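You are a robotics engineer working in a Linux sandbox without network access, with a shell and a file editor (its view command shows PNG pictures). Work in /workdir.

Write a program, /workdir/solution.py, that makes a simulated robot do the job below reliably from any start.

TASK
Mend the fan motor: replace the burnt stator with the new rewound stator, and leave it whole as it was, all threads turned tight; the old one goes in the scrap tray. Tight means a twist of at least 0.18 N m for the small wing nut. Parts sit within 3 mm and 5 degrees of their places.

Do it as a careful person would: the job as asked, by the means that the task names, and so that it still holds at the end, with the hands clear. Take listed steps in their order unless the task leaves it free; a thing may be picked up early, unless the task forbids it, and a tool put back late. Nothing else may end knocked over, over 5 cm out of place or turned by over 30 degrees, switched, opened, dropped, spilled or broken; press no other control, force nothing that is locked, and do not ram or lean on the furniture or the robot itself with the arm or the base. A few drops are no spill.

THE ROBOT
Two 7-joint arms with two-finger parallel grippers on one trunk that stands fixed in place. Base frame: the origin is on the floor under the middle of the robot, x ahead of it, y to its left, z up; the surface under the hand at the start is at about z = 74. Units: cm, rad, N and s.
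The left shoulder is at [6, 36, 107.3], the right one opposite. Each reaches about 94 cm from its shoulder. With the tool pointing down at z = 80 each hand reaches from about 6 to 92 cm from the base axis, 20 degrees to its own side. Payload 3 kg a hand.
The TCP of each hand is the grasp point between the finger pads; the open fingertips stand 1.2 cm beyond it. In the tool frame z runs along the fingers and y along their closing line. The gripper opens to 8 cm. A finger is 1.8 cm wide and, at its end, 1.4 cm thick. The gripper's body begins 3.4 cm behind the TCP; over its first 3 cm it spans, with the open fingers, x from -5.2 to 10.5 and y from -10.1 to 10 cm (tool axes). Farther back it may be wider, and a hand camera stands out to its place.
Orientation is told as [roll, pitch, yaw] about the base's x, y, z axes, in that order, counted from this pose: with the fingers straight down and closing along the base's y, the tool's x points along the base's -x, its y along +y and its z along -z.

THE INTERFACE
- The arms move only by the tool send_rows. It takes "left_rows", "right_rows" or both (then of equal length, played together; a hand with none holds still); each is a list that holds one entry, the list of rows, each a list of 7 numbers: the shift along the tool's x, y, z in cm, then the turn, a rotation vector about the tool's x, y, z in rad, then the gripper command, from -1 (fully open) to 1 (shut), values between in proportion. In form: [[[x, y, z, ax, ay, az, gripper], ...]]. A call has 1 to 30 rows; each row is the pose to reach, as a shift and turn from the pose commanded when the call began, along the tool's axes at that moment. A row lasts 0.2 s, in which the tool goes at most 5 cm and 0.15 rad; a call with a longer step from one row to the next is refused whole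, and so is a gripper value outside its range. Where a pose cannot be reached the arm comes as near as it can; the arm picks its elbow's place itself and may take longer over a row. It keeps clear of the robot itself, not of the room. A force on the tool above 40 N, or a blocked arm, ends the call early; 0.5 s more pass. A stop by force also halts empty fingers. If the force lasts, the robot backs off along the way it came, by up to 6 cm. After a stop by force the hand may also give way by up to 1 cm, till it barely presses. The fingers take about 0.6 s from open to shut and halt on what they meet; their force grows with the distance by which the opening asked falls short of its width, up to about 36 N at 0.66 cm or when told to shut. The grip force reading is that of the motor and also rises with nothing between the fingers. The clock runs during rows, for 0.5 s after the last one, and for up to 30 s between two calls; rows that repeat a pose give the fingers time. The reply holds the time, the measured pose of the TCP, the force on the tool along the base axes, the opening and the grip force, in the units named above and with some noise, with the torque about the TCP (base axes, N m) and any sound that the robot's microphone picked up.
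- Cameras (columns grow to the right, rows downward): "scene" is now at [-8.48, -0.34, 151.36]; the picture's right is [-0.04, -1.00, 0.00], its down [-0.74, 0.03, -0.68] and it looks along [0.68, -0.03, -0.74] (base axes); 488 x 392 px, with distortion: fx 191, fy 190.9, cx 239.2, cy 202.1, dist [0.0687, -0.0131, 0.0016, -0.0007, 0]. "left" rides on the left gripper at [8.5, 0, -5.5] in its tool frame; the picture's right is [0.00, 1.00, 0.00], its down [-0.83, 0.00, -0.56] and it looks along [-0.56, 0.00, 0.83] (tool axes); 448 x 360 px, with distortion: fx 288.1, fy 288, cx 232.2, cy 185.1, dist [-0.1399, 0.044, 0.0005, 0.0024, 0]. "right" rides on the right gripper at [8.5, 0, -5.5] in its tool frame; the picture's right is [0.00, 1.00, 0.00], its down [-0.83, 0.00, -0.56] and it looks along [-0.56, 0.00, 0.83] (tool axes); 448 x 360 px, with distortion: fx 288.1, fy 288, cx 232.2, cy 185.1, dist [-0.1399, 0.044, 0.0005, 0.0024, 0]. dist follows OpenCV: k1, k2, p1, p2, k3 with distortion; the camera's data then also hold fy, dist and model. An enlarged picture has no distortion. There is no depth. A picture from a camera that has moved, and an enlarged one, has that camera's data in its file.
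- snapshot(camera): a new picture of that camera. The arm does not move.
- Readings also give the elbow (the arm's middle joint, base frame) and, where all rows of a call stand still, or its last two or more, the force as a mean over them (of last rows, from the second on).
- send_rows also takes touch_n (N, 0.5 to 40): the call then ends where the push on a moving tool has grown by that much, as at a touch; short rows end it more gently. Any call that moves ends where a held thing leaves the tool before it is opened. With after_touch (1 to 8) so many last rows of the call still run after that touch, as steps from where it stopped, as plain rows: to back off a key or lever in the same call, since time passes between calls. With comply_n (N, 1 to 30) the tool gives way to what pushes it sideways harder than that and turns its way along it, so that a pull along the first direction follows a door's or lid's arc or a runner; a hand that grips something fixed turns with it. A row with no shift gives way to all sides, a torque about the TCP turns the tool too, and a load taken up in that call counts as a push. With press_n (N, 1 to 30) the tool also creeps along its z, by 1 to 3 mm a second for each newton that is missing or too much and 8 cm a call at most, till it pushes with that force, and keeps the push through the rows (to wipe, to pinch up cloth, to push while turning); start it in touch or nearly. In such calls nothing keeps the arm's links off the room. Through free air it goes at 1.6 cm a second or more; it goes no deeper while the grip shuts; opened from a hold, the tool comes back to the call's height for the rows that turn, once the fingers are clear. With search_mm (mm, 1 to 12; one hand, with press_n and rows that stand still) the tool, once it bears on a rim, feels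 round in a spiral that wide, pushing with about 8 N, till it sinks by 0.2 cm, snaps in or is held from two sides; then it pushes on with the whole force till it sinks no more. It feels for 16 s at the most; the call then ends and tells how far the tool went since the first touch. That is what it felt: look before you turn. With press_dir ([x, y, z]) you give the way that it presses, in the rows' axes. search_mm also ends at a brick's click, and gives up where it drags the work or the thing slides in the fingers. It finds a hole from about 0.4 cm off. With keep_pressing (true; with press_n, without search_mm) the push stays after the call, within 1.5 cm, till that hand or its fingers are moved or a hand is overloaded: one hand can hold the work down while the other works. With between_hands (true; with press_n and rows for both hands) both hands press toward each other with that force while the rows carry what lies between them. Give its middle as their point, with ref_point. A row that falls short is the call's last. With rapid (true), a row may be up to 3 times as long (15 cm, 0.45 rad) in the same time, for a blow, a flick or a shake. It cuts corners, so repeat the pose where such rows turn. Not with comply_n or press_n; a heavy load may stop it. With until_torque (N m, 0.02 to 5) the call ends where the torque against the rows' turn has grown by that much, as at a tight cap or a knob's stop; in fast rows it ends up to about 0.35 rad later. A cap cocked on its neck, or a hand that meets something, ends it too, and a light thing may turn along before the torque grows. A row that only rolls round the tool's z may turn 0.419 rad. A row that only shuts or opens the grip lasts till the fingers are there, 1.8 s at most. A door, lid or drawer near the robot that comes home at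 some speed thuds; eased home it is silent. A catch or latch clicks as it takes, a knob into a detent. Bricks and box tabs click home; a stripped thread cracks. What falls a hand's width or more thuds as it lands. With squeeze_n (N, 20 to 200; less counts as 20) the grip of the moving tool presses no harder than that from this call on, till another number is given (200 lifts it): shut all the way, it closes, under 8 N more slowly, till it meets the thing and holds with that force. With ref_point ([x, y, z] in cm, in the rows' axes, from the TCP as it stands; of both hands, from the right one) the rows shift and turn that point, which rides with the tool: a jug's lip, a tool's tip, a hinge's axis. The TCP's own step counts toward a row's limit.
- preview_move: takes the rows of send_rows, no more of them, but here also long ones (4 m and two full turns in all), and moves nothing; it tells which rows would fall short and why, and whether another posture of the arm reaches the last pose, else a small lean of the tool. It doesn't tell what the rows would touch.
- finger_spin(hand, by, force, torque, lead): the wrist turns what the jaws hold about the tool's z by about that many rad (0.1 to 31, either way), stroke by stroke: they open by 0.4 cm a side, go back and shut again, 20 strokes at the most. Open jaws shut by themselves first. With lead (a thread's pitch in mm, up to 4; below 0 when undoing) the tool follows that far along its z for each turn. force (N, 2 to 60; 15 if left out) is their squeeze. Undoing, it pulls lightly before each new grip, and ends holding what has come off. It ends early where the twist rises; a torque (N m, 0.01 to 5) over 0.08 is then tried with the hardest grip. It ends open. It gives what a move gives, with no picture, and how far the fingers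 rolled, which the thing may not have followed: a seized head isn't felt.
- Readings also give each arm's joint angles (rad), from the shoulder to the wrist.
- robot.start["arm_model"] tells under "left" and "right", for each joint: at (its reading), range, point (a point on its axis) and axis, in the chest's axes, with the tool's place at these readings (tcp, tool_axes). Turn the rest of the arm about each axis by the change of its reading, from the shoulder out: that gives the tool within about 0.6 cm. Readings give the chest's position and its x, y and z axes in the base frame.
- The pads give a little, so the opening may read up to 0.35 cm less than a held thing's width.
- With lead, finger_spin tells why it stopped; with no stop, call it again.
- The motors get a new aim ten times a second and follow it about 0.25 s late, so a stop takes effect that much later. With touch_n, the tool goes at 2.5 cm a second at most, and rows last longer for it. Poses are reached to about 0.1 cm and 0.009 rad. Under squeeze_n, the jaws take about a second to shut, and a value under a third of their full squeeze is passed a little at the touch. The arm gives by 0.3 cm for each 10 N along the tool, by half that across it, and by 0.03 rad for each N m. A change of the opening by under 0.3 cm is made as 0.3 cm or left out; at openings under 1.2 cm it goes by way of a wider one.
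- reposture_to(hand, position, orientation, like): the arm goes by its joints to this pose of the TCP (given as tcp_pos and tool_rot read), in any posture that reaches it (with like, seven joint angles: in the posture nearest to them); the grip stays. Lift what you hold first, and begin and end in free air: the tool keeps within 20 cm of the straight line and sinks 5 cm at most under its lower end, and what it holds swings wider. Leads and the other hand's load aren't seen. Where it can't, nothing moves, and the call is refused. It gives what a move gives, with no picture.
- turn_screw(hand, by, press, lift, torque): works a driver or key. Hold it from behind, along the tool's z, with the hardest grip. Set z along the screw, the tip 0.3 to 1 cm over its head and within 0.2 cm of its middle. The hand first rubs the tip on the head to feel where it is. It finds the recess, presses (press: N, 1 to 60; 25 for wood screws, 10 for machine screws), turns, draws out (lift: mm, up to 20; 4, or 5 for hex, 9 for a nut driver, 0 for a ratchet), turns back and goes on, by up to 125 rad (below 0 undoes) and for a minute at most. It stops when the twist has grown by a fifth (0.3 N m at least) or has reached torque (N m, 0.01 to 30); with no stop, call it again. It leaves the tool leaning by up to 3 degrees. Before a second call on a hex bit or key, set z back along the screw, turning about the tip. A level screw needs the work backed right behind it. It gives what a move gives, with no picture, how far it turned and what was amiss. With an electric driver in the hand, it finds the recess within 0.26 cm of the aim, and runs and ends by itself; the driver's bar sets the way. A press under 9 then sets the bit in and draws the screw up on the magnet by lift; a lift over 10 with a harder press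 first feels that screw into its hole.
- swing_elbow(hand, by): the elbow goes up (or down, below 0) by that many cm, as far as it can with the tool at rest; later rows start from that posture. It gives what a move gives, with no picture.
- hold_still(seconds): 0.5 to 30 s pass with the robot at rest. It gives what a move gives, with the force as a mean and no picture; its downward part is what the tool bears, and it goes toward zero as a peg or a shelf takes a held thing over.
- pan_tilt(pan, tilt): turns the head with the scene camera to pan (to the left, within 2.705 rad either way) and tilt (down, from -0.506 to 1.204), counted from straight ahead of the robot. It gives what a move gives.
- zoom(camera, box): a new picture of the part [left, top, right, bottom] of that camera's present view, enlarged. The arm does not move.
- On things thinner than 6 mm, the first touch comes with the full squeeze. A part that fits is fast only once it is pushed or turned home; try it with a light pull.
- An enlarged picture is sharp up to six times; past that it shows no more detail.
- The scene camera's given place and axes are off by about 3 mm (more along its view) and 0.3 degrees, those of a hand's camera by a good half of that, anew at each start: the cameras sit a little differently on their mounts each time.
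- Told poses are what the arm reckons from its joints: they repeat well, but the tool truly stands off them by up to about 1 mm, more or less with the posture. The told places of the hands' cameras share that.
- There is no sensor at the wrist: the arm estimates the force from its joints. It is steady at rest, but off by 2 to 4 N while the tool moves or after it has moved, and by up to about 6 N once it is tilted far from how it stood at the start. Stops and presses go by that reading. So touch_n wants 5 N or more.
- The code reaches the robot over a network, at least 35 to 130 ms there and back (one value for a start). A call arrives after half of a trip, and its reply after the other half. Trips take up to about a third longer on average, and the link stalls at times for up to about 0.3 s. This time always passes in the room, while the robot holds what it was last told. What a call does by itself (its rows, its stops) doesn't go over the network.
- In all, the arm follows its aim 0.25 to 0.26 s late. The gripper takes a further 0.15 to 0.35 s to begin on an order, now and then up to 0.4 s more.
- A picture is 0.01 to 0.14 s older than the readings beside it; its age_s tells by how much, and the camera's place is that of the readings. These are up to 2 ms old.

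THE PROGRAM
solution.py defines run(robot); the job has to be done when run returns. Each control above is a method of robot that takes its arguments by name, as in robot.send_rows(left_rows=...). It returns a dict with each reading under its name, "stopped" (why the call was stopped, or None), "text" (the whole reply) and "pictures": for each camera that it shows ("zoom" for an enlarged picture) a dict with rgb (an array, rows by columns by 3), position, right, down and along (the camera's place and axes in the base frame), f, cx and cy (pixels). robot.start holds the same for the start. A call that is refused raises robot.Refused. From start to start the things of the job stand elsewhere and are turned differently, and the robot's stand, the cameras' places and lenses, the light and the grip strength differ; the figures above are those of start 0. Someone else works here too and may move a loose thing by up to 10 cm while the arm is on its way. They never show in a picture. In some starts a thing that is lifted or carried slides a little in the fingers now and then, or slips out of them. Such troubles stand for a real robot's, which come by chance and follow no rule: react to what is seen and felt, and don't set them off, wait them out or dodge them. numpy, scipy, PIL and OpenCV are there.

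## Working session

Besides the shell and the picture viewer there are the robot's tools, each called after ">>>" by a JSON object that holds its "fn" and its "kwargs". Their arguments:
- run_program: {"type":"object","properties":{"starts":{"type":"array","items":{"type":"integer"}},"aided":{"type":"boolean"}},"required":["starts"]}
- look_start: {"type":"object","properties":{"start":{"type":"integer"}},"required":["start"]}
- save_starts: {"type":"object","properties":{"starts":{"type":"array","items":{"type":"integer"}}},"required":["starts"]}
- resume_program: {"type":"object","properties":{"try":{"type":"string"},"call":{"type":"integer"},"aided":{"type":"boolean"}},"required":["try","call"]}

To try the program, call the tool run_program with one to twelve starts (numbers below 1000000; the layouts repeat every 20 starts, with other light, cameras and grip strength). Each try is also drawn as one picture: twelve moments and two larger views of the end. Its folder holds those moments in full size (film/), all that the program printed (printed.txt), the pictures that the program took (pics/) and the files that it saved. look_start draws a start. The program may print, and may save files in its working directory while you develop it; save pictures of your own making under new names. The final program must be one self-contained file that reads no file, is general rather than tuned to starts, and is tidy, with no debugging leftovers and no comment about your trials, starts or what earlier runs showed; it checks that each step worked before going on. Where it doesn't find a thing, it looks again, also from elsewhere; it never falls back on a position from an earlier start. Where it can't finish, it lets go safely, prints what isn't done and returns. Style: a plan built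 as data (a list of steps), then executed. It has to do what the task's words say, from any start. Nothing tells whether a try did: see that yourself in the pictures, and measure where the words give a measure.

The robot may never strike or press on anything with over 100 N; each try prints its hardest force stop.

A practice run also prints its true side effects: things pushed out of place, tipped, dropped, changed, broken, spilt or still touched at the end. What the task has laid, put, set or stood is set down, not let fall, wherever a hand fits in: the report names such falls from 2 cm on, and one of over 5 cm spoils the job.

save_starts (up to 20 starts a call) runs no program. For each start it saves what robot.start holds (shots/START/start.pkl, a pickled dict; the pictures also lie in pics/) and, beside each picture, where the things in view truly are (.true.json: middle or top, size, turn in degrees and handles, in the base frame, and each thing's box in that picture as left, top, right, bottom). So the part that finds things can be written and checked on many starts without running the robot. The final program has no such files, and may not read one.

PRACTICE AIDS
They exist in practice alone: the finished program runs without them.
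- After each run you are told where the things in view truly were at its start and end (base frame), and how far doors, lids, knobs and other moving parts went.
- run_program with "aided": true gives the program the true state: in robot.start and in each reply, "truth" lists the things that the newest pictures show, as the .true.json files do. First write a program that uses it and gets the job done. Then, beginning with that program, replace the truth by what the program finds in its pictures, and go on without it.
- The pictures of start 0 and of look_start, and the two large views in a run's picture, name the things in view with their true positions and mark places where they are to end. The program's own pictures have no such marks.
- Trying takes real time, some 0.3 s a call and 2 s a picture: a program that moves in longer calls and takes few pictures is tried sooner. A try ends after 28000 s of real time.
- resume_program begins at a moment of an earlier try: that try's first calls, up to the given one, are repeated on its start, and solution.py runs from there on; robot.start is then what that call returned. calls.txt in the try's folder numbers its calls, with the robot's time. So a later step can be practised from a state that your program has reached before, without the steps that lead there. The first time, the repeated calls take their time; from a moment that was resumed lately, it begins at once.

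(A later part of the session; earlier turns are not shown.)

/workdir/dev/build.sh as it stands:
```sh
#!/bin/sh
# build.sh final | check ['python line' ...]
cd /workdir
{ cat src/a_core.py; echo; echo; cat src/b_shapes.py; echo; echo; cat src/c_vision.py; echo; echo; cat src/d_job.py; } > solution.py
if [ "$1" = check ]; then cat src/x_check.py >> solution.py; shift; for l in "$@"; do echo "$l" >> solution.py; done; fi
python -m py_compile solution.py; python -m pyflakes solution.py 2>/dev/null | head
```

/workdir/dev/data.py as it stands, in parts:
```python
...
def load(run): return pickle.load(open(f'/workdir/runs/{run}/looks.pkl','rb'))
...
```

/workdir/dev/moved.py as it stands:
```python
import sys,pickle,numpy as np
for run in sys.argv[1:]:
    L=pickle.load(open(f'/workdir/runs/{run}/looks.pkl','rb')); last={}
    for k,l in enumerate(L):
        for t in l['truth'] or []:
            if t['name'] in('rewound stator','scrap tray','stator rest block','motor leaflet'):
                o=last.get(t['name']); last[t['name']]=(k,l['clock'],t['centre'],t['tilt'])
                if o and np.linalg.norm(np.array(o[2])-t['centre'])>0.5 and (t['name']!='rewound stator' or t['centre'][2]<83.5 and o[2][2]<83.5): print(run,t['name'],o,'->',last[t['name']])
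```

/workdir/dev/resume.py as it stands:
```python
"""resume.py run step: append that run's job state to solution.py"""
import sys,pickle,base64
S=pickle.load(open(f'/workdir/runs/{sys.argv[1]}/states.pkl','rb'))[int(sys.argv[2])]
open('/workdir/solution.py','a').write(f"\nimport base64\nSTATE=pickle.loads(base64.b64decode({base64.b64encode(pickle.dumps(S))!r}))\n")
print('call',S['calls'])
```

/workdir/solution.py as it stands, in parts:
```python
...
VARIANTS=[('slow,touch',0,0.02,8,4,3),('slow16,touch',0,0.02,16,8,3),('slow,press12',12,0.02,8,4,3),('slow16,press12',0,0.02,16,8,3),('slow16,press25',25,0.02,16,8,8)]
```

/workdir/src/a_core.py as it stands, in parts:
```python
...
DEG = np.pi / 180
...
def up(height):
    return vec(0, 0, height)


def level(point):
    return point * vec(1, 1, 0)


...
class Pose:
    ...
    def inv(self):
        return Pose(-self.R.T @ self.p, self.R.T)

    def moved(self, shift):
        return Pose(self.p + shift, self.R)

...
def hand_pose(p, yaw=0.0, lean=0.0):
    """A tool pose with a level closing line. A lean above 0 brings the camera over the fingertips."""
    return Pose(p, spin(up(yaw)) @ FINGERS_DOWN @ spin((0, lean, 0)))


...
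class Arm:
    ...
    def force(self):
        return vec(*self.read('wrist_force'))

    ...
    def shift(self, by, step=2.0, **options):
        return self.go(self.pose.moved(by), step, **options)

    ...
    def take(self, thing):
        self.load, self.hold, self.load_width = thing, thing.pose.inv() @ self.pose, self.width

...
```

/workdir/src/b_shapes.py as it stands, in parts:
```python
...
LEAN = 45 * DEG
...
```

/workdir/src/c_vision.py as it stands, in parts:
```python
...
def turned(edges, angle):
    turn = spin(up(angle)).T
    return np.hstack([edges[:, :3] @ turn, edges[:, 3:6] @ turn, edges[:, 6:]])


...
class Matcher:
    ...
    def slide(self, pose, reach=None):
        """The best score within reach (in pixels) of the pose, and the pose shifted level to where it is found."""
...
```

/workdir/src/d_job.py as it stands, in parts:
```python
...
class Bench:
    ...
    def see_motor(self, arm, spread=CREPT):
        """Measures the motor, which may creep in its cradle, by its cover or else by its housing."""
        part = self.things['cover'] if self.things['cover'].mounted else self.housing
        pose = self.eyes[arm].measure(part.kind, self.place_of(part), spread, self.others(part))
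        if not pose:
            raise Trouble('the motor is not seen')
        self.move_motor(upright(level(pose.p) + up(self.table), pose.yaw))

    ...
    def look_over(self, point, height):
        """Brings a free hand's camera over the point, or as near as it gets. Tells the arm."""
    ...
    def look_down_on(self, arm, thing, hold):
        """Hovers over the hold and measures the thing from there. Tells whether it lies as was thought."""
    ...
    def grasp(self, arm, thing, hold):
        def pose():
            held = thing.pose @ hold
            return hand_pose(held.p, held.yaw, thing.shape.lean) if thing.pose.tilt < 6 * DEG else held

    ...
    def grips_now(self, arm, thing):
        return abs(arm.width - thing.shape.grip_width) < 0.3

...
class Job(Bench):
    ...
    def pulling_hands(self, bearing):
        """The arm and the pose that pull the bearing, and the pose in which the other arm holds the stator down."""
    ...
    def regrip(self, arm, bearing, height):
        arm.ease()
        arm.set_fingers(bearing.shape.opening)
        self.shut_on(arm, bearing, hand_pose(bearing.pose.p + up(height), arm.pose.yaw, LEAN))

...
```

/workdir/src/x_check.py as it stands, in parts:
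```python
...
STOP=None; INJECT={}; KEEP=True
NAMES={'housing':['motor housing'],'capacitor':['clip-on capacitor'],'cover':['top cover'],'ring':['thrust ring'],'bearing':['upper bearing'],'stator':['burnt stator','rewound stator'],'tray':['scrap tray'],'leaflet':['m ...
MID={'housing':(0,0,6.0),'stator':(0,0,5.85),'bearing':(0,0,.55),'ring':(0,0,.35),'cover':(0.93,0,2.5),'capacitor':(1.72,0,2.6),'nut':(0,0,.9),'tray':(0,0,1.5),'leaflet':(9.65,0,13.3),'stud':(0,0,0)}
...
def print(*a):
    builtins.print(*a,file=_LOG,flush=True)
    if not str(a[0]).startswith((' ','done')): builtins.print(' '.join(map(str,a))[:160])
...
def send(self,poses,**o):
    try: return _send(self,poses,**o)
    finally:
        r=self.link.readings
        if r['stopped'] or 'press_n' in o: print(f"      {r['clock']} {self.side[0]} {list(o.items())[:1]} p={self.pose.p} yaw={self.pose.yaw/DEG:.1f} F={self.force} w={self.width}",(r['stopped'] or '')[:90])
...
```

```bash
cd /workdir && for r in 030_start21 030_start22 030_start23 030_start24 030_start25 030_start20; do echo == $r; awk '/done: 13/{q=1} q; /done: 14/{exit}' runs/$r/log.txt | grep -v PREVIEW | sed -e 's/  */ /g' | cut -c1-150 | head -24; done
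```

```text
== 030_start21
done: 13 take off thrust ring t=344.5 calls=255
 #66 352.5 l measure housing ok 0.77 p=[48.38 9.97 74.05] yaw 1 tilt 0.3 d=[ 0.05 -0.08 0.04] 0.1s w=7.97 ERR [-0.02 -0.13 0.05] yaw 0.2 truetilt 0
 #67 360.3 l measure bearing ok 0.84 p=[48.38 10.02 81.29] yaw 1 tilt 0.2 d=[-0. 0.05 0.08] 0.0s w=5.17 ERR [-0.02 -0.08 0.12] yaw 0.0 truetilt 0
 378.8 r [('touch_n', 6)] p=[48.54 5.64 82.14] yaw=91.1 F=[-0.1 -0.6 1.8] w=0.0 stopped in row 5 (right hand): the force on the tool changed by as muc
 #68 388.8 l measure bearing ok 0.76 p=[48.37 9.91 81.82] yaw 1 tilt 0.3 d=[-0.01 -0.03 -0.36] 0.1s w=3.4 ERR [-0.03 0.01 -0.03] yaw 0.0 truetilt 2
 #69 394.5 l measure bearing ok 0.77 p=[48.41 9.93 82.51] yaw 1 tilt 0.2 d=[ 0. -0.08 -0.58] 0.1s w=3.38 ERR [0.01 0.03 0.09] yaw 0.0 truetilt 1
 #70 404.3 l measure bearing ok 0.77 p=[48.36 9.92 82.8 ] yaw 1 tilt 0.0 d=[ 0.02 0.14 -0.58] 0.1s w=3.33 ERR [-0.04 -0.08 0.05] yaw 0.0 truetilt 1
 #71 415.8 l measure bearing ok 0.80 p=[48.38 10.05 83.47] yaw 1 tilt 0.7 d=[ 0.01 0.23 -0.2 ] 0.1s w=3.35 ERR [-0.02 0.05 0.02] yaw 0.0 truetilt 1
 419.5 l [] p=[48.47 9.92 85.45] yaw=93.7 F=[-0.4 -0.6 -4.2] w=3.35 stopped in row 16 (right hand): the force on the tool passed its limit at 40 N (th
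 #72 419.5 l measure bearing ok 0.83 p=[48.45 10.12 84.27] yaw 1 tilt 0.5 d=[ 0. -0.02 0.04] 0.1s w=3.35 ERR [0.05 0.02 0.04] yaw 0.0 truetilt 1
 #73 425.0 l measure bearing ok 0.77 p=[48.23 10.13 85.18] yaw 1 tilt 0.6 d=[-0. -0.01 0.04] 0.1s w=3.35 ERR [0.03 0.03 0.03] yaw 0.0 truetilt 1
 #74 430.7 l measure bearing ok 0.81 p=[48.37 10.14 86.34] yaw 1 tilt 0.4 d=[ 0.01 0. -0.02] 0.1s w=3.35 ERR [-0.03 -0.06 0.07] yaw 0.0 truetilt 0
 #75 436.3 l measure bearing ok 0.85 p=[48.42 10.16 87.58] yaw 1 tilt 0.8 d=[ 0. 0.01 -0.04] 0.1s w=3.35 ERR [0.02 0.06 0.03] yaw 0.0 truetilt 1
 #76 441.7 l measure bearing ok 0.83 p=[48.34 10.36 88.98] yaw 1 tilt 0.9 d=[ 0. 0.01 -0.02] 0.1s w=3.35 ERR [0.04 0.06 0.03] yaw 0.0 truetilt 1
 choose bearing left yaw 91 -> [-17. -35. 74.01] yaw 91 0.1s
 #77 455.0 l measure bearing ok 0.89 p=[ 31.42 -25.05 75.47] yaw 1 tilt 1.8 d=[-0.01 0.03 -0.1 ] 0.0s w=3.35 ERR [ 0.02 0.05 -0.08] yaw 0.0 truetilt 1
 457.9 l [('touch_n', 6)] p=[ 31.37 -25.29 75.54] yaw=91.2 F=[ 0. -1. -0.4] w=3.35 stopped in row 7 (left hand): the force on the tool changed by as m
 #78 460.4 l measure bearing ok 0.90 p=[ 31.38 -25.14 73.93] yaw 1 tilt 0.2 d=[ 0.02 -0.08 -0.29] 0.0s w=5.25 ERR [-0.02 -0.04 -0.05] yaw 0.0 truetilt
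done: 14 pull off bearing t=460.4 calls=314
== 030_start22
done: 13 take off thrust ring t=350.9 calls=258
 #66 356.3 l measure housing ok 0.79 p=[53.44 4.93 74.05] yaw 1 tilt 0.1 d=[-0.04 -0.05 -0. ] 0.1s w=7.98 ERR [-0.06 -0.07 0.05] yaw -0.0 truetilt 0
 #67 365.4 l measure bearing ok 0.87 p=[53.41 4.95 81.33] yaw 1 tilt 0.4 d=[-0.03 0.02 0.07] 0.0s w=5.19 ERR [-0.09 -0.05 0.15] yaw 0.0 truetilt 0
 385.2 r [('touch_n', 6)] p=[53.57 0.67 82.03] yaw=91.1 F=[-2.6 0.8 3.2] w=0.0 stopped in row 6 (right hand): the force on the tool changed by as much
 394.1 l [] p=[53.44 4.81 82.83] yaw=85.6 F=[ 0.3 -0.1 -2.7] w=3.42 stopped in row 17 (right hand): the force on the tool passed its limit at 40 N (th
 #68 394.1 l measure bearing ok 0.76 p=[53.42 4.8 81.51] yaw 1 tilt 0.3 d=[-0.01 -0.04 -0.26] 0.1s w=3.42 ERR [-0.08 -0. -0.04] yaw 0.0 truetilt 2
 #69 399.8 l measure bearing ok 0.71 p=[53.37 4.84 82.03] yaw 1 tilt 0.2 d=[ 0. -0.01 -0.42] 0.1s w=3.33 ERR [-0.03 -0.06 0.08] yaw 0.0 truetilt 0
 #70 410.3 l measure bearing ok 0.77 p=[53.38 4.91 82.67] yaw 1 tilt 0.4 d=[-0.02 0.14 -0.25] 0.1s w=3.33 ERR [-0.02 0.01 -0.08] yaw 0.0 truetilt 1
 415.9 l [] p=[53.59 4.96 85.22] yaw=85.3 F=[ 1. -1.3 -1.2] w=3.33 stopped in row 24 (right hand): the force on the tool passed its limit at 138 N (th
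 #71 415.9 l measure bearing ok 0.72 p=[53.54 4.67 83.83] yaw 1 tilt 0.1 d=[-0.03 -0.4 -0.04] 0.1s w=3.33 ERR [-0.06 -0.03 -0.02] yaw 0.0 truetilt 1
 #72 421.5 l measure bearing ok 0.72 p=[53.34 4.52 84.81] yaw 1 tilt 0.2 d=[ 0.01 -0.01 0.08] 0.1s w=3.33 ERR [-0.06 0.02 0.06] yaw 0.0 truetilt 1
 #73 427.2 l measure bearing ok 0.81 p=[53.42 4.72 85.98] yaw 1 tilt 0.5 d=[-0.01 0. 0. ] 0.1s w=3.33 ERR [0.02 0.02 0.11] yaw 0.0 truetilt 1
 #74 432.6 l measure bearing ok 0.85 p=[53.41 4.62 87.25] yaw 1 tilt 0.5 d=[-0. -0.01 0.01] 0.1s w=3.33 ERR [ 0.01 -0.08 0.1 ] yaw 0.0 truetilt 1
 #75 438.9 l measure bearing ok 0.85 p=[53.41 4.73 88.67] yaw 1 tilt 0.8 d=[ 0. 0. -0.03] 0.1s w=3.33 ERR [-0.09 -0.07 0.05] yaw 0.0 truetilt 1
 #76 445.1 l measure bearing ok 0.84 p=[53.39 4.66 89.89] yaw 1 tilt 0.9 d=[ 0. -0. 0.] 0.1s w=3.33 ERR [-0.01 -0.04 0.06] yaw 0.0 truetilt 1
 choose bearing left yaw 91 -> [-15. 40. 74.06] yaw 91 0.1s
 #77 458.0 l measure bearing ok 0.86 p=[38.37 44.89 75.51] yaw 1 tilt 3.5 d=[-0.02 0. -0.05] 0.0s w=3.33 ERR [-0.03 -0.01 -0.04] yaw 0.0 truetilt 1
 460.8 l [('touch_n', 6)] p=[38.48 45.26 75.5 ] yaw=91.1 F=[ 2.1 -2.1 2. ] w=3.33 stopped in row 7 (left hand): the force on the tool changed by as mu
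 #78 463.2 l measure bearing ok 0.89 p=[38.44 44.93 73.97] yaw 1 tilt 0.5 d=[-0.01 -0.03 -0.16] 0.0s w=5.22 ERR [-0.06 0.03 -0.01] yaw 0.0 truetilt 0
done: 14 pull off bearing t=463.2 calls=310
== 030_start23
done: 13 take off thrust ring t=445.4 calls=305
 #91 453.9 r measure housing ok 0.77 p=[58.34 -5.31 74.02] yaw 1 tilt 0.0 d=[0.08 0.11 0.04] 0.1s w=7.98 ERR [ 0.04 -0.01 0.02] yaw 0.4 truetilt 0
 #92 464.5 l measure bearing ok 0.82 p=[58.23 -5.35 81.29] yaw 1 tilt 0.3 d=[-0.11 -0.04 0.12] 0.0s w=5.19 ERR [-0.07 -0.05 0.11] yaw 0.0 truetilt 0
 486.1 r [('touch_n', 6)] p=[58.56 -9.6 82.13] yaw=91.5 F=[-1. 0.2 -0.4] w=0.0 stopped in row 5 (right hand): the force on the tool changed by as much
 #93 498.7 l measure bearing ok 0.77 p=[58.14 -5.39 82.16] yaw 1 tilt 0.3 d=[-0. 0.02 -0.11] 0.1s w=3.4 ERR [-0.16 -0.09 -0.06] yaw 0.0 truetilt 0
 #94 504.2 l measure bearing ok 0.82 p=[58.3 -5.37 83.43] yaw 1 tilt 0.3 d=[ 0. -0.04 0.01] 0.1s w=3.4 ERR [-0.1 -0.07 -0.02] yaw 0.0 truetilt 1
 #95 509.8 l measure bearing ok 0.81 p=[58.21 -5.38 84.75] yaw 1 tilt 0.3 d=[ 0. -0.05 0.16] 0.1s w=3.4 ERR [-0.09 -0.08 0.1 ] yaw 0.0 truetilt 1
 #96 515.3 l measure bearing ok 0.83 p=[58.23 -5.48 85.95] yaw 1 tilt 0.1 d=[ 0. -0.01 0. ] 0.1s w=3.4 ERR [-0.07 -0.08 0.1 ] yaw 0.0 truetilt 1
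 #97 520.9 l measure bearing ok 0.83 p=[58.21 -5.51 87.21] yaw 1 tilt 0.5 d=[-0. -0.06 0.01] 0.1s w=3.4 ERR [-0.09 -0.11 0.06] yaw 0.0 truetilt 1
 #98 526.6 l measure bearing ok 0.88 p=[58.27 -5.45 88.4 ] yaw 1 tilt 0.5 d=[ 0. 0.02 -0.14] 0.1s w=3.4 ERR [-0.13 -0.05 -0.07] yaw 0.0 truetilt 1
 #99 532.2 l measure bearing ok 0.86 p=[58.2 -5.48 89.76] yaw 1 tilt 1.0 d=[-0. -0.05 0.11] 0.1s w=3.4 ERR [-0.1 -0.08 0.01] yaw 0.0 truetilt 1
 choose bearing left yaw 91 -> [-17. 30. 73.97] yaw 91 0.1s
 #100 542.9 l measure bearing ok 0.89 p=[41.35 24.7 75.47] yaw 1 tilt 3.2 d=[ 0.01 0. -0.05] 0.1s w=3.4 ERR [-0.05 0. -0. ] yaw 0.0 truetilt 1
 545.7 l [('touch_n', 6)] p=[41.32 24.93 75.51] yaw=91.2 F=[-2.8 -0.1 0.2] w=3.4 stopped in row 6 (left hand): the force on the tool changed by as muc
 #101 548.3 l measure bearing ok 0.90 p=[41.32 24.67 74.03] yaw 1 tilt 1.0 d=[ 0.02 -0.01 -0.43] 0.0s w=5.21 ERR [-0.08 -0.03 0.06] yaw 0.0 truetilt 0
done: 14 pull off bearing t=548.3 calls=351
== 030_start24
done: 13 take off thrust ring t=354.5 calls=255
 #68 363.8 l measure housing ok 0.82 p=[63.34 5.25 74.02] yaw 4 tilt 0.2 d=[ 0.07 -0.02 0.02] 0.1s w=7.97 ERR [0.04 0.05 0.02] yaw 0.5 truetilt 0
 #69 373.7 l measure bearing ok 0.83 p=[63.3 5.28 81.29] yaw 4 tilt 0.4 d=[-0.04 0.03 0.09] 0.0s w=5.15 ERR [ 0. -0.02 0.12] yaw 0.0 truetilt 0
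 394.8 r [('touch_n', 6)] p=[63.73 0.96 82.08] yaw=94.4 F=[0.1 0.4 3.2] w=0.0 stopped in row 5 (right hand): the force on the tool changed by as much 
 #70 404.5 l measure bearing ok 0.72 p=[63.28 5.1 82.07] yaw 4 tilt 1.1 d=[-0.02 -0.05 -0.08] 0.1s w=3.42 ERR [-0.02 0. 0.12] yaw 0.0 truetilt 2
 #71 410.0 l measure bearing ok 0.70 p=[63.29 5.14 82.64] yaw 4 tilt 0.2 d=[ 0.01 -0.05 -0.67] 0.1s w=3.33 ERR [-0.01 0.04 -0.01] yaw 0.0 truetilt 2
 #72 422.8 l measure bearing ok 0.78 p=[63.2 5.29 83.29] yaw 4 tilt 0.1 d=[-0.01 0.2 -0.17] 0.1s w=3.33 ERR [0. 0.09 0.04] yaw 0.0 truetilt 1
 #73 428.2 l measure bearing ok 0.78 p=[63.27 5.45 84.48] yaw 4 tilt 0.4 d=[ 0. 0. -0.01] 0.1s w=3.33 ERR [-0.03 0.05 0.03] yaw 0.0 truetilt 1
 #74 433.7 l measure bearing ok 0.78 p=[63.24 5.47 85.7 ] yaw 4 tilt 0.5 d=[ 0. -0.01 0.01] 0.1s w=3.33 ERR [-0.06 0.07 0.05] yaw 0.0 truetilt 1
 #75 439.2 l measure bearing ok 0.85 p=[63.29 5.45 86.9 ] yaw 4 tilt 0.4 d=[ 0. -0. 0.] 0.1s w=3.33 ERR [-0.01 0.05 0.05] yaw 0.0 truetilt 0
 #76 444.7 l measure bearing ok 0.85 p=[63.26 5.49 87.97] yaw 4 tilt 0.5 d=[-0.01 0.05 -0.14] 0.1s w=3.33 ERR [-0.04 0.09 -0.08] yaw 0.0 truetilt 1
 #77 450.2 l measure bearing ok 0.82 p=[63.22 5.69 89.6 ] yaw 4 tilt 0.5 d=[ 0. -0.01 -0. ] 0.1s w=3.33 ERR [-0.08 0.09 -0.12] yaw 0.0 truetilt 1
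 choose bearing left yaw 94 -> [-13. -22.5 74. ] yaw 94 0.1s
 #78 462.8 l measure bearing ok 0.86 p=[ 50.31 -17.26 75.48] yaw 4 tilt 3.8 d=[-0.01 -0.03 0.04] 0.1s w=3.33 ERR [ 0.01 0.04 -0.07] yaw 0.0 truetilt 1
 466.0 l [('touch_n', 6)] p=[ 50.37 -17.54 75.48] yaw=95.0 F=[ 1.1 -1.8 -2.1] w=3.33 stopped in row 8 (left hand): the force on the tool changed by as
 #79 468.6 l measure bearing ok 0.87 p=[ 50.37 -17.35 74.01] yaw 5 tilt 0.7 d=[ 0.04 0. -0.14] 0.0s w=5.25 ERR [0.07 0.05 0.04] yaw 0.0 truetilt 0
done: 14 pull off bearing t=468.6 calls=309
== 030_start25
done: 13 take off thrust ring t=565.2 calls=405
 #135 573.5 r measure housing ok 0.76 p=[58.62 -4.87 74.04] yaw -2 tilt 0.2 d=[0.03 0.01 0.05] 0.1s w=7.99 ERR [0.02 0.03 0.04] yaw -0.1 truetilt 0
 #136 583.8 l measure bearing ok 0.87 p=[58.62 -4.91 81.3 ] yaw -2 tilt 0.1 d=[-0. -0.04 0.11] 0.0s w=5.17 ERR [ 0.02 -0.01 0.12] yaw 0.0 truetilt 0
 605.3 r [('touch_n', 6)] p=[58.5 -9.08 82.12] yaw=87.6 F=[1.3 0.8 3.7] w=0.0 stopped in row 6 (right hand): the force on the tool changed by as much 
 #137 616.1 l measure bearing ok 0.75 p=[58.64 -4.99 81.74] yaw -2 tilt 0.4 d=[-0.01 0.03 -0.43] 0.1s w=3.33 ERR [ 0.04 -0.09 -0.08] yaw 0.0 truetilt 
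 #138 621.6 l measure bearing ok 0.81 p=[58.58 -4.89 82.94] yaw -2 tilt 0.4 d=[ 0.01 -0.01 -0. ] 0.1s w=3.33 ERR [-0.02 0.01 -0.01] yaw 0.0 truetilt 1
 #139 627.2 l measure bearing ok 0.80 p=[58.59 -4.89 84.17] yaw -2 tilt 0.2 d=[-0.01 -0. 0.03] 0.1s w=3.33 ERR [-0.01 0.01 0.02] yaw 0.0 truetilt 1
 #140 632.6 l measure bearing ok 0.84 p=[58.68 -4.87 85.42] yaw -2 tilt 0.8 d=[-0. -0.01 0.09] 0.1s w=3.33 ERR [-0.02 -0.07 0.07] yaw 0.0 truetilt 1
 #141 638.1 l measure bearing ok 0.85 p=[58.56 -4.92 86.69] yaw -2 tilt 0.4 d=[ 0. -0.01 0.02] 0.1s w=3.33 ERR [-0.04 -0.02 0.07] yaw 0.0 truetilt 1
 #142 643.6 l measure bearing ok 0.87 p=[58.65 -4.83 87.72] yaw -2 tilt 0.5 d=[ 0.01 0.06 -0.18] 0.1s w=3.33 ERR [ 0.05 0.07 -0.05] yaw 0.0 truetilt 1
 #143 649.1 l measure bearing ok 0.87 p=[58.61 -4.78 89.24] yaw -2 tilt 0.7 d=[-0. -0.02 -0. ] 0.1s w=3.33 ERR [ 0.01 0.02 -0.08] yaw 0.0 truetilt 1
 choose bearing left yaw 88 -> [-13. 27.5 73.99] yaw 88 0.1s
 #144 660.9 l measure bearing ok 0.90 p=[45.7 22.57 75.59] yaw -2 tilt 3.6 d=[-0.01 -0.04 0.06] 0.0s w=3.33 ERR [ 0. -0.03 0.01] yaw 0.0 truetilt 2
 663.8 l [('touch_n', 6)] p=[45.59 22.6 75.52] yaw=88.0 F=[-1.5 0.3 1.4] w=3.33 stopped in row 7 (left hand): the force on the tool changed by as much
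 #145 666.3 l measure bearing ok 0.90 p=[45.6 22.64 73.97] yaw -2 tilt 0.1 d=[-0.01 0.01 -0.08] 0.0s w=5.24 ERR [ 0. -0.06 -0.01] yaw 0.0 truetilt 0
done: 14 pull off bearing t=666.3 calls=451
== 030_start20
```

```bash
cd /workdir && cat > /tmp/exp2.py <<'EOF'
def report(self,arm,tag):
    T={t['name']:t for t in LAST['zoom']['truth']}; s=T['burnt stator']; b=T['upper bearing']
    print(f"  {tag} t={self.link.readings['clock']} Fp={arm.force} zp={arm.pose.p[2]:.2f} hold={arm.hold.p[2]:.2f} w={arm.width} stator {s['centre']} yaw {s['yaw']} tilt {s['tilt']} bearing {b['centre'][2]} yaw {b['yaw']}")
def pull_off(self,name):
    bearing=self.things[name]
    self.see_motor(self.look_over(bearing.pose.p, 21))
    arm, pull, push = self.pulling_hands(bearing)
    hold=bearing.pose.inv() @ pull
    self.look_down_on(arm, bearing, hold)
    self.grasp(arm, bearing, hold)
    top, axis, yaw = self.table + bearing.shape.entry, level(arm.pose.p), arm.pose.yaw
    print('  rest',arm.force)
    for name,press,rise,amp,per,n in VARIANTS:
        for _ in range(n):
            start = hand_pose(axis + up(arm.pose.p[2]), yaw, LEAN)
            tri=lambda k: np.arcsin(np.sin(k*2*np.pi/per))/(np.pi/2)
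            poses=[start.moved(up(rise * k)).turned(amp * DEG * tri(k)) for k in range(1, 25)]
            o={}
            if press: o=dict(press_n=press,press_dir=[float(x) for x in arm.pose.R.T @ up(1)]); poses=poses[:16]
            if amp*4/per>8.4: o=dict(rapid=True)
            arm.load=None
            try: arm.send(poses+[poses[-1]]*2,**o)
            except Trouble as t: print('  T',t)
            self.slide(arm, bearing, [])
            report(self,arm,name)
            if self.grips_now(arm, bearing) and bearing.pose.p[2] > top + 0.2:
                bearing.mounted = False
                return arm.take(bearing)
            if arm.force[2]<-6:
                for _ in range(12):
                    arm.shift(up(-0.12),slack=3)
                    if arm.force[2]>-4: break
                self.slide(arm, bearing, [])
                report(self,arm,'    eased')
            if not self.grips_now(arm, bearing) or arm.hold.p[2] > 1.55:
                self.regrip(arm, bearing, 1.05)
STEPS=[(pull_off,'bearing')]
EOF
dev/build.sh check "$(cat /tmp/exp2.py)" "VARIANTS=[('a .02 8',0,.02,8,4,3),('b .01 8',0,.01,8,4,3),('c .02 16',0,.02,16,8,3),('d .01 16',0,.01,16,8,2),('e rapid .02 16/4',0,.02,16,4,3),('f press5 16',5,0,16,8,2),('g .02 24',0,.02,24,12,3),('h rapid .04 24/4',0,.04,24,4,3),('i rapid .02 24/4',0,.02,24,4,6)]" && python dev/resume.py 030_start22 14
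```

```text
call 258
```

>>> {"fn": "resume_program", "kwargs": {"try": "030_start22", "call": 258, "aided": true}}

```text
start 22: the program ran to its end; ended at 595 s after 146 calls; force stops 0; side effects: fm bearing is still touched; picture: runs/032_start22/film.png
truly, at the start (base frame, cm): rewound stator middle [46.8, 30.9, 81.7], turned -105.0 degrees; top cover middle [54.5, 5.0, 81.7], turned -90.0 degrees; clip-on capacitor middle [52.6, 3.5, 86.8], turned -120.0 degrees; small wing nut middle [61.5, 5.0, 83.4], turned -90.0 degrees; small wing nut middle [49.5, 11.9, 83.4], turned -90.0 degrees; burnt stator middle [53.5, 5.0, 82.8], turned -90.0 degrees; scrap top [58.5, -27.0, 74.4], turned -90.0 degrees; stator rest block middle [46.8, 30.9, 75.3], turned -105.0 degrees; scrap tray middle [58.5, -27.0, 75.5], turned -90.0 degrees; motor housing middle [53.5, 5.0, 80.0], turned -90.0 degrees; motor leaflet middle [82.8, 8.6, 87.3], turned -95.0 degrees
truly, at the end (base frame, cm): rewound stator middle [46.7, 30.7, 82.3], turned -113.0 degrees; upper bearing middle [53.5, 4.8, 88.2], turned -74.0 degrees; thrust ring middle [36.5, 39.9, 74.3], turned -89.0 degrees; top cover middle [39.6, -17.5, 76.5], turned -89.0 degrees; clip-on capacitor middle [39.2, 16.1, 76.6], turned -60.0 degrees; small wing nut middle [36.5, 22.5, 74.9], turned 178.0 degrees; burnt stator middle [53.5, 4.8, 82.9], turned -45.0 degrees; scrap top [58.5, -27.0, 74.4], turned -90.0 degrees; motor housing middle [53.5, 4.8, 80.0], turned -89.0 degrees; motor leaflet middle [82.8, 8.6, 87.3], turned -95.0 degrees; stator rest block middle [46.9, 30.8, 75.3], turned -105.0 degrees; scrap tray middle [58.5, -27.0, 75.5], turned -90.0 degrees
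```

```bash
cd /workdir && grep -v PREVIEW runs/032_start22/log.txt | sed 's/  */ /g' | cut -c1-170 | grep -v '#' | head -70
```

```text
 rest [ 1.2 -1.5 2.3]
 a .02 8 t=382.4 Fp=[ 2.3 -2.5 -8.6] zp=82.63 hold=1.23 w=3.42 stator [53.4, 4.9, 83.0] yaw -89.0 tilt 1 bearing 82.0 yaw -89.0
 eased t=384.2 Fp=[ 1. -2.2 -3.6] zp=82.51 hold=1.27 w=3.42 stator [53.5, 4.9, 82.9] yaw -89.0 tilt 1 bearing 81.8 yaw -89.0
 a .02 8 t=390.1 Fp=[ 2.6 -1.4 -7.3] zp=82.87 hold=1.51 w=3.39 stator [53.5, 5.1, 82.9] yaw -84.0 tilt 1 bearing 81.9 yaw -85.0
 eased t=391.8 Fp=[ 1.7 -2. 0.3] zp=82.87 hold=1.53 w=3.39 stator [53.5, 5.0, 82.9] yaw -84.0 tilt 0 bearing 81.9 yaw -85.0
 a .02 8 t=397.7 Fp=[ 1.6 -2.3 -7. ] zp=83.11 hold=1.70 w=3.33 stator [53.5, 5.0, 82.9] yaw -76.0 tilt 0 bearing 81.9 yaw -77.0
 eased t=399.4 Fp=[ 1. -4.5 0.2] zp=83.11 hold=1.71 w=3.33 stator [53.5, 5.0, 82.9] yaw -76.0 tilt 0 bearing 81.9 yaw -77.0
 b .01 8 t=410.0 Fp=[ 2.7 -0.7 -5.5] zp=82.56 hold=1.15 w=3.33 stator [53.4, 4.8, 82.9] yaw -75.0 tilt 1 bearing 81.9 yaw -76.0
 b .01 8 t=416.0 Fp=[ 4.6 -2.2 -6.4] zp=82.72 hold=1.15 w=3.33 stator [53.6, 4.9, 82.9] yaw -76.0 tilt 1 bearing 82.1 yaw -76.0
 eased t=417.6 Fp=[ 2.4 -4.2 -1.4] zp=82.68 hold=1.14 w=3.33 stator [53.5, 4.9, 82.9] yaw -76.0 tilt 1 bearing 82.1 yaw -76.0
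 b .01 8 t=423.5 Fp=[ 1.3 -4.6 -6.2] zp=82.74 hold=1.17 w=3.33 stator [53.5, 4.9, 82.9] yaw -76.0 tilt 1 bearing 82.1 yaw -76.0
 eased t=424.4 Fp=[ 0.7 -3.1 -3.1] zp=82.74 hold=1.16 w=3.33 stator [53.5, 4.9, 82.9] yaw -76.0 tilt 1 bearing 82.1 yaw -76.0
 c .02 16 t=430.4 Fp=[ 1.2 -2. -9.1] zp=83.10 hold=1.16 w=3.33 stator [53.5, 4.9, 83.1] yaw -75.0 tilt 1 bearing 82.5 yaw -76.0
 eased t=433.5 Fp=[-0.1 -0.7 -0.1] zp=82.89 hold=1.14 w=3.33 stator [53.5, 4.9, 82.9] yaw -75.0 tilt 1 bearing 82.3 yaw -76.0
 c .02 16 t=439.4 Fp=[ 2.4 -1.7 -6.4] zp=83.12 hold=1.14 w=3.33 stator [53.5, 4.9, 83.0] yaw -75.0 tilt 1 bearing 82.5 yaw -76.0
 eased t=441.9 Fp=[ 2.6 -2.6 -2.6] zp=82.98 hold=1.15 w=3.33 stator [53.5, 4.9, 82.9] yaw -75.0 tilt 1 bearing 82.4 yaw -76.0
 c .02 16 t=447.8 Fp=[ 3. -2.1 -8.8] zp=83.23 hold=1.14 w=3.33 stator [53.4, 4.9, 83.0] yaw -74.0 tilt 1 bearing 82.6 yaw -76.0
 eased t=451.1 Fp=[ 1.2 -2. -0.9] zp=83.10 hold=1.14 w=3.33 stator [53.5, 4.9, 82.9] yaw -74.0 tilt 0 bearing 82.5 yaw -76.0
 d .01 16 t=457.0 Fp=[ 3.2 -1.4 -7.7] zp=83.14 hold=1.16 w=3.33 stator [53.5, 4.9, 82.9] yaw -73.0 tilt 1 bearing 82.5 yaw -76.0
 eased t=458.7 Fp=[ 1.5 -0.3 3. ] zp=83.13 hold=1.15 w=3.33 stator [53.5, 4.9, 82.9] yaw -73.0 tilt 0 bearing 82.5 yaw -76.0
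 d .01 16 t=464.6 Fp=[ 0.9 -1.6 -3.9] zp=83.16 hold=1.10 w=3.33 stator [53.6, 4.9, 82.9] yaw -69.0 tilt 1 bearing 82.5 yaw -76.0
 e rapid .02 16/4 t=473.1 Fp=[ 1.6 -4.5 -8.6] zp=83.54 hold=1.06 w=3.33 stator [53.5, 4.8, 83.1] yaw -67.0 tilt 1 bearing 82.9 yaw -75.0
 eased t=476.2 Fp=[ 0.5 -2.3 0.4] zp=83.26 hold=1.13 w=3.33 stator [53.5, 4.8, 82.9] yaw -67.0 tilt 1 bearing 82.7 yaw -75.0
 e rapid .02 16/4 t=482.6 Fp=[ 3.4 -2.9 -6.5] zp=83.62 hold=1.34 w=3.33 stator [53.5, 4.9, 82.9] yaw -63.0 tilt 0 bearing 82.9 yaw -75.0
 eased t=483.5 Fp=[ 2.9 -4.3 -0.3] zp=83.62 hold=1.35 w=3.33 stator [53.5, 4.9, 82.9] yaw -63.0 tilt 0 bearing 82.9 yaw -75.0
 e rapid .02 16/4 t=489.6 Fp=[ 1.9 -1.9 -9. ] zp=83.88 hold=1.32 w=3.33 stator [53.5, 4.9, 82.9] yaw -63.0 tilt 0 bearing 83.1 yaw -75.0
 eased t=491.5 Fp=[ 2.1 -4.5 -0.5] zp=83.87 hold=1.30 w=3.33 stator [53.5, 4.9, 82.9] yaw -63.0 tilt 0 bearing 83.1 yaw -75.0
 495.8 l [('press_n', 5)] p=[53.45 5.05 83.95] yaw=90.9 F=[ 2.7 -3.2 -5. ] w=3.33 
 f press5 16 t=495.8 Fp=[ 2.7 -3.2 -5. ] zp=83.95 hold=1.18 w=3.33 stator [53.5, 5.0, 82.9] yaw -63.0 tilt 1 bearing 83.2 yaw -75.0
 500.1 l [('press_n', 5)] p=[53.5 5.01 84.02] yaw=90.8 F=[ 0.7 -2.2 -5.1] w=3.33 
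 f press5 16 t=500.1 Fp=[ 0.7 -2.2 -5.1] zp=84.02 hold=1.30 w=3.33 stator [53.5, 4.9, 82.9] yaw -63.0 tilt 0 bearing 83.3 yaw -75.0
 g .02 24 t=506.1 Fp=[ 2.2 -2.5 -8.7] zp=84.48 hold=1.33 w=3.33 stator [53.5, 4.9, 83.1] yaw -62.0 tilt 0 bearing 83.7 yaw -75.0
 eased t=509.2 Fp=[ 1.9 -3.3 -1.5] zp=84.18 hold=1.30 w=3.33 stator [53.5, 4.9, 82.9] yaw -63.0 tilt 0 bearing 83.4 yaw -75.0
 g .02 24 t=515.1 Fp=[ 1.8 -1.9 -8.7] zp=84.43 hold=1.46 w=3.33 stator [53.5, 4.9, 82.9] yaw -62.0 tilt 0 bearing 83.5 yaw -74.0
 eased t=516.8 Fp=[ 1. -3.5 0.1] zp=84.40 hold=1.39 w=3.33 stator [53.5, 4.9, 82.9] yaw -62.0 tilt 0 bearing 83.5 yaw -75.0
 g .02 24 t=522.7 Fp=[ 1.6 -2. -0.8] zp=84.83 hold=1.75 w=3.33 stator [53.5, 4.9, 82.9] yaw -60.0 tilt 1 bearing 83.6 yaw -74.0
 h rapid .04 24/4 t=538.1 Fp=[ 2.7 -2.6 -8.3] zp=84.88 hold=1.09 w=3.33 stator [53.4, 4.8, 83.0] yaw -56.0 tilt 1 bearing 84.3 yaw -74.0
 eased t=539.8 Fp=[ 2.1 -1.1 -3.3] zp=84.76 hold=1.08 w=3.33 stator [53.5, 4.8, 82.9] yaw -56.0 tilt 1 bearing 84.2 yaw -74.0
 h rapid .04 24/4 t=546.2 Fp=[ 1.8 -2.1 -7.5] zp=85.56 hold=1.03 w=3.33 stator [53.5, 4.8, 83.0] yaw -55.0 tilt 0 bearing 85.0 yaw -74.0
 eased t=548.6 Fp=[ 1.3 -3.1 -2.6] zp=85.40 hold=1.02 w=3.33 stator [53.5, 4.9, 82.9] yaw -55.0 tilt 0 bearing 84.9 yaw -74.0
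 h rapid .04 24/4 t=554.9 Fp=[ 1.5 -2. -9.4] zp=86.16 hold=1.01 w=3.33 stator [53.6, 4.9, 83.0] yaw -57.0 tilt 0 bearing 85.6 yaw -74.0
 eased t=557.4 Fp=[ 2.3 -3.7 -2.7] zp=85.99 hold=1.01 w=3.33 stator [53.6, 4.8, 82.9] yaw -57.0 tilt 0 bearing 85.4 yaw -74.0
 i rapid .02 24/4 t=563.6 Fp=[ 1.5 -4.1 -2.4] zp=86.40 hold=0.95 w=3.33 stator [53.5, 4.9, 82.9] yaw -56.0 tilt 0 bearing 85.8 yaw -74.0
 i rapid .02 24/4 t=569.8 Fp=[ 2.5 -2.2 -4.5] zp=86.86 hold=1.01 w=3.33 stator [53.5, 4.8, 82.9] yaw -54.0 tilt 0 bearing 86.3 yaw -74.0
 i rapid .02 24/4 t=576.0 Fp=[ 2.8 -3.6 -4.2] zp=87.35 hold=1.03 w=3.33 stator [53.5, 4.8, 82.9] yaw -51.0 tilt 0 bearing 86.8 yaw -74.0
 i rapid .02 24/4 t=582.2 Fp=[ 3.9 -1.8 -4.7] zp=87.85 hold=1.04 w=3.33 stator [53.5, 4.8, 82.9] yaw -50.0 tilt 0 bearing 87.3 yaw -74.0
 i rapid .02 24/4 t=588.4 Fp=[ 1.9 -2.4 -2.9] zp=88.32 hold=1.04 w=3.33 stator [53.5, 4.8, 82.9] yaw -47.0 tilt 0 bearing 87.7 yaw -74.0
 i rapid .02 24/4 t=594.5 Fp=[ 1.7 -2.4 -2.9] zp=88.80 hold=1.07 w=3.33 stator [53.5, 4.8, 82.9] yaw -45.0 tilt 0 bearing 88.2 yaw -74.0
done: 0 pull off bearing t=594.5 calls=142
```

```bash
cd /workdir && cat dev/lk.py; grep '#' runs/032_start22/log.txt | sed 's/  */ /g' | cut -c1-120 | awk 'NR%5==3'; ls runs/032_start22/pics | head; for r in runs/028_start*; do echo $r $(grep -i "touch_n', 2[0-9]\|PUSH" $r/log.txt | grep -o 'F=\[[^]]*\]' | tr '\n' ' '); done
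```

```text
"""lk.py run idx... : draw recorded looks with their fits"""
import sys
exec(open('/workdir/dev/data.py').read())
def getview(l):
    pic=dict(l['pic'],rgb=cv2.imdecode(l['pic']['rgb'],1))
    v=View(pic,[(Pose(p,R),s) for p,R,s in l['screens']]); v.pose.p=l['eye']; return v
if __name__=='__main__':
    ims=[]; run=None
    for a in sys.argv[1:]:
        if 'start' in a: run=a; L=load(run); continue
        l=L[int(a)]; v=getview(l)
        ims.append(overlay(v,OUTLINES.get(l.get('kind')),Pose(l['p'],l['R']) if 'kind' in l else None,f"{run[4:]} {a} {l.get('kind','')} {l.get('score',0):.2f}",sc=float(os.environ.get('SC',1)),gain=1.0,col=(0,255,0) if l.get('ok') else (0,0,255)))
    sheet(ims,int(os.environ.get('COLS',3)),'/tmp/lk.png')
 #2 382.4 l measure bearing ok 0.80 p=[53.42 4.91 81.4 ] yaw 1 tilt 0.3 d=[ 0.02 -0.02 -0.22] 0.1s w=3.42 ERR [ 0.02 0.0
 #7 399.4 l measure bearing ok 0.80 p=[53.49 5.04 81.4 ] yaw 1 tilt 0.4 d=[ 0. 0.01 -0.01] 0.2s w=3.33 ERR [-0.01 0.04 0
 #12 424.4 l measure bearing ok 0.79 p=[53.46 4.93 81.58] yaw 1 tilt 0.1 d=[-0. -0. 0.01] 0.1s w=3.33 ERR [-0.04 0.03 0.
 #17 447.8 l measure bearing ok 0.76 p=[53.41 4.88 82.09] yaw 1 tilt 0.1 d=[-0. -0.01 0.01] 0.1s w=3.33 ERR [-0.09 -0.02
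 #22 473.1 l measure bearing ok 0.75 p=[53.45 4.76 82.48] yaw 1 tilt 0.2 d=[-0. -0.02 0.03] 0.1s w=3.33 ERR [-0.05 -0.04
 #27 491.5 l measure bearing ok 0.77 p=[53.48 4.93 82.57] yaw 1 tilt 0.2 d=[ 0. -0. 0.02] 0.2s w=3.33 ERR [-0.02 0.03 -0
 #32 515.1 l measure bearing ok 0.78 p=[53.53 4.93 82.97] yaw 1 tilt 0.4 d=[ 0.01 -0. -0.16] 0.1s w=3.33 ERR [ 0.03 0.03
 #37 546.2 l measure bearing ok 0.76 p=[53.48 4.86 84.53] yaw 1 tilt 0.3 d=[ 0.01 -0.02 0.05] 0.1s w=3.33 ERR [-0.02 -0.
 #42 569.8 l measure bearing ok 0.82 p=[53.49 4.86 85.85] yaw 1 tilt 0.5 d=[ 0.01 -0.03 -0.06] 0.2s w=3.33 ERR [-0.01 -0
296_zoom.json
296_zoom.png
298_left.json
298_left.png
299_right.json
299_right.png
300_scene.json
300_scene.png
304_zoom.json
304_zoom.png
runs/028_start20 F=[-1.9 -1.5 16. ] F=[-5.1 1.8 19.2]
runs/028_start21 F=[-3.2 -0.4 15.2]
runs/028_start22 F=[ 0.5 -0.6 20.8]
runs/028_start23 F=[-2.2 -0.9 14. ] F=[-3.6 -0.7 15.9]
runs/028_start24 F=[-2. -3.2 21.4]
runs/028_start25 F=[-2.8 1.2 16.4]
runs/028_start26 F=[-0.1 1.3 19.8]
runs/028_start27 F=[-1.3 -0.4 18.3]
runs/028_start29 F=[-2.6 0.5 21.7] F=[-6.1 1.9 21. ]
runs/028_start31 F=[-1.4 1.2 19. ]
runs/028_start32 F=[-2.9 -0.9 14.2]
runs/028_start33 F=[-3.5 1.1 18.7] F=[-6.6 5.8 20.7]
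```

View /workdir/runs/032_start22/film/11_595s.png

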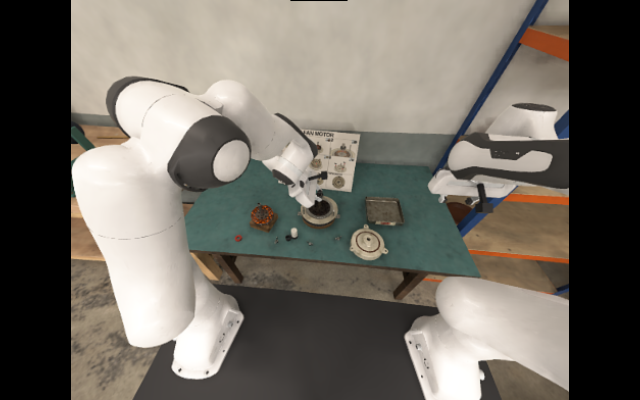

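```bash
cd /workdir && SC=0.7 COLS=3 python dev/lk.py 032_start22 2 22 37 42 45 47 && ls runs/032_start22/pics | grep left | tr '\n' ' '
```

```text
Traceback (most recent call last):
  File "/workdir/dev/lk.py", line 11, in <module>
    l=L[int(a)]; v=getview(l)
      ~^^^^^^^^
IndexError: list index out of range
```

View /tmp/lk.png

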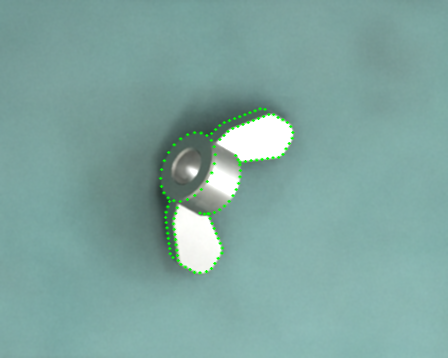

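```bash
cd /workdir && SC=0.7 COLS=3 python dev/lk.py 032_start22 0 2 22 37 42 46 && ls runs/032_start22/pics | grep left | tr '\n' ' '
```

```text
298_left.json 298_left.png 
```

View /tmp/lk.png

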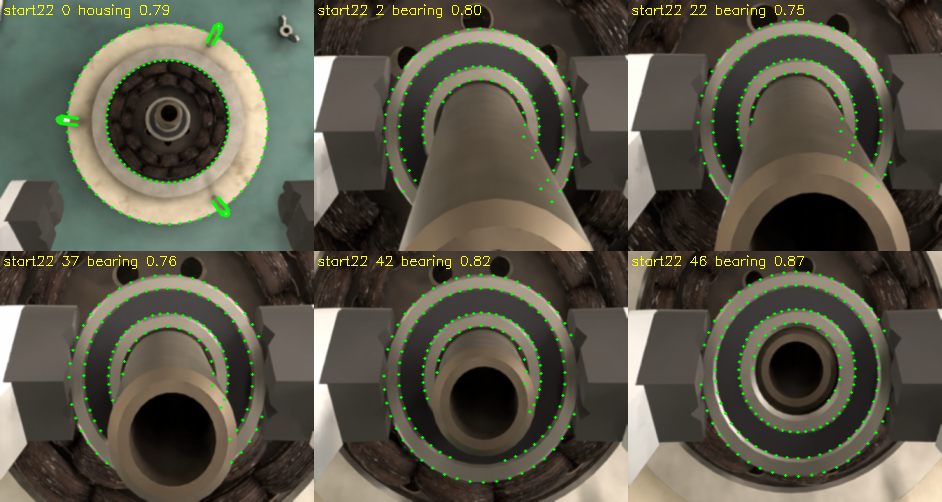

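```bash
cd /workdir && python dev/moved.py 030_start22 031_start22 032_start22; sed -n '250,275p' runs/032_start22/calls.txt | cut -c1-150; grep -v PREVIEW runs/030_start22/log.txt | awk '/done: 12/{q=1} q; /done: 13/{exit}' | sed 's/  */ /g' | cut -c1-140; python - <<'EOF'
import pickle
for run in ('030_start22','032_start22'):
    L=pickle.load(open(f'/workdir/runs/{run}/looks.pkl','rb'))
    for k,l in enumerate(L):
        for t in l['truth'] or []:
            if t['name']=='rewound stator' and (run[:3]=='032' and k<2 or 55<k<70): print(run,k,l['clock'],t['centre'],t['tilt'],t['yaw'])
S=pickle.load(open('/workdir/runs/030_start22/states.pkl','rb'))[14]
print({n:(v[1].round(1).tolist()) for n,v in S['things'].items()})
EOF
```

```text
030_start22 rewound stator (65, 350.9, [46.8, 30.9, 81.7], 0) -> (66, 356.3, [46.7, 33.7, 82.5], 1)
031_start22 rewound stator (25, 564.0, [47.1, 31.9, 82.4], 0) -> (26, 577.9, [46.9, 31.0, 82.4], 9)
250 339.5 s send_rows
251 344.3 s send_rows
252 345.4 s send_rows
253 345.4 s zoom
254 346.3 s send_rows
255 348.4 s send_rows
256 349.5 s send_rows
257 350.9 s send_rows
258 350.9 s zoom
259 352.0 s hold_still
260 352.0 s snapshot
261 352.1 s snapshot
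262 352.1 s snapshot
263 352.2 s preview_move
264 353.3 s send_rows
265 357.7 s send_rows
266 357.8 s zoom
267 358.1 s preview_move
268 362.2 s send_rows
269 362.3 s preview_move
270 366.9 s send_rows
271 366.9 s zoom
272 370.5 s send_rows
273 372.1 s send_rows
274 372.8 s send_rows
275 373.5 s send_rows
done: 12 take off cover t=320.5 calls=237
 choose thrust ring left yaw 90 -> [-17. 35. 74.06] yaw 90 0.4s
 #62 328.9 l measure ring ok 0.74 p=[53.41 4.93 82.31] yaw 1 tilt 0.1 d=[-0.07 -0.06 -0.05] 0.0s w=4.89 ERR [-0.09 -0.07 0.04] yaw 0.0 truet
 #63 338.5 l measure ring ok 0.74 p=[53.38 4.96 89.54] yaw 0 tilt 1.4 d=[-0.02 0.03 -0.04] 0.0s w=2.88 ERR [-0.02 -0.04 -0.03] yaw 0.0 truet
 choose thrust ring left yaw 90 -> [-17. 35. 74.06] yaw 90 0.1s
 #64 345.4 l measure ring ok 0.82 p=[36.42 39.97 75.47] yaw 0 tilt 1.4 d=[-0. 0. -0.01] 0.0s w=2.88 ERR [-0.08 -0.03 -0.05] yaw 0.0 truetilt
 348.4 l [('touch_n', 6)] p=[36.5 39.94 75.62] yaw=90.0 F=[ 2.2 -1.2 2.3] w=2.88 stopped in row 8 (left hand): the force on the tool changed
 #65 350.9 l measure ring ok 0.87 p=[36.5 39.84 73.97] yaw 0 tilt 0.4 d=[ 0.02 -0.14 -0. ] 0.0s w=4.77 ERR [-0. -0.06 -0.01] yaw 0.0 truetil
done: 13 take off thrust ring t=350.9 calls=258
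030_start22 56 282.5 [46.8, 30.9, 81.7] 0 -105.0
030_start22 57 287.6 [46.8, 30.9, 81.7] 0 -105.0
030_start22 58 298.0 [46.8, 30.9, 81.7] 0 -105.0
030_start22 59 308.9 [46.8, 30.9, 81.7] 0 -105.0
030_start22 60 314.9 [46.8, 30.9, 81.7] 0 -105.0
030_start22 61 320.5 [46.8, 30.9, 81.7] 0 -105.0
030_start22 62 328.9 [46.8, 30.9, 81.7] 0 -105.0
030_start22 63 338.5 [46.8, 30.9, 81.7] 0 -105.0
030_start22 64 345.4 [46.8, 30.9, 81.7] 0 -105.0
030_start22 65 350.9 [46.8, 30.9, 81.7] 0 -105.0
030_start22 66 356.3 [46.7, 33.7, 82.5] 1 -115.0
030_start22 67 365.4 [46.6, 33.6, 82.4] 0 -115.0
030_start22 68 394.1 [46.6, 33.6, 82.4] 0 -115.0
030_start22 69 399.8 [46.6, 33.6, 82.4] 0 -115.0
032_start22 0 357.7 [46.7, 30.7, 82.3] 9 -113.0
032_start22 1 366.9 [46.7, 30.7, 82.3] 9 -113.0
{'leaflet': [72.4, 9.6, 74.0], 'cover': [38.5, -17.5, 73.9], 'housing': [53.5, 5.0, 74.1], 'burnt stator': [53.5, 5.0, 77.1], 'bearing': [53.5, 5.0, 81.3], 'thrust ring': [36.5, 39.8, 74.0], 'capacitor': [38.3, 17.5, 74.0], 'first nut': [36.5, 7.4, 74.0], 'second nut': [36.5, 22.5, 74.0], 'third nut': [40.3, -5.0, 73.9], 'rewound stator': [46.7, 31.2, 75.1], 'block': [46.7, 31.2, 74.1], 'tray': [56.9, -27.1, 74.1], 'lump 0': [78.8, 59.0, 74.1], 'lump 1': [84.0, 59.4, 74.1], 'lump 2': [76.0, 63.4, 74.1], 'lump 3': [73.6, 57.8, 74.1], 'lump 4': [88.0, 60.2, 74.1], 'lump 5': [75.6, -56.6, 74.1], 'lump 6': [79.2, -56.6, 74.1], 'lump 7': [76.0, 54.6, 74.1]}
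```

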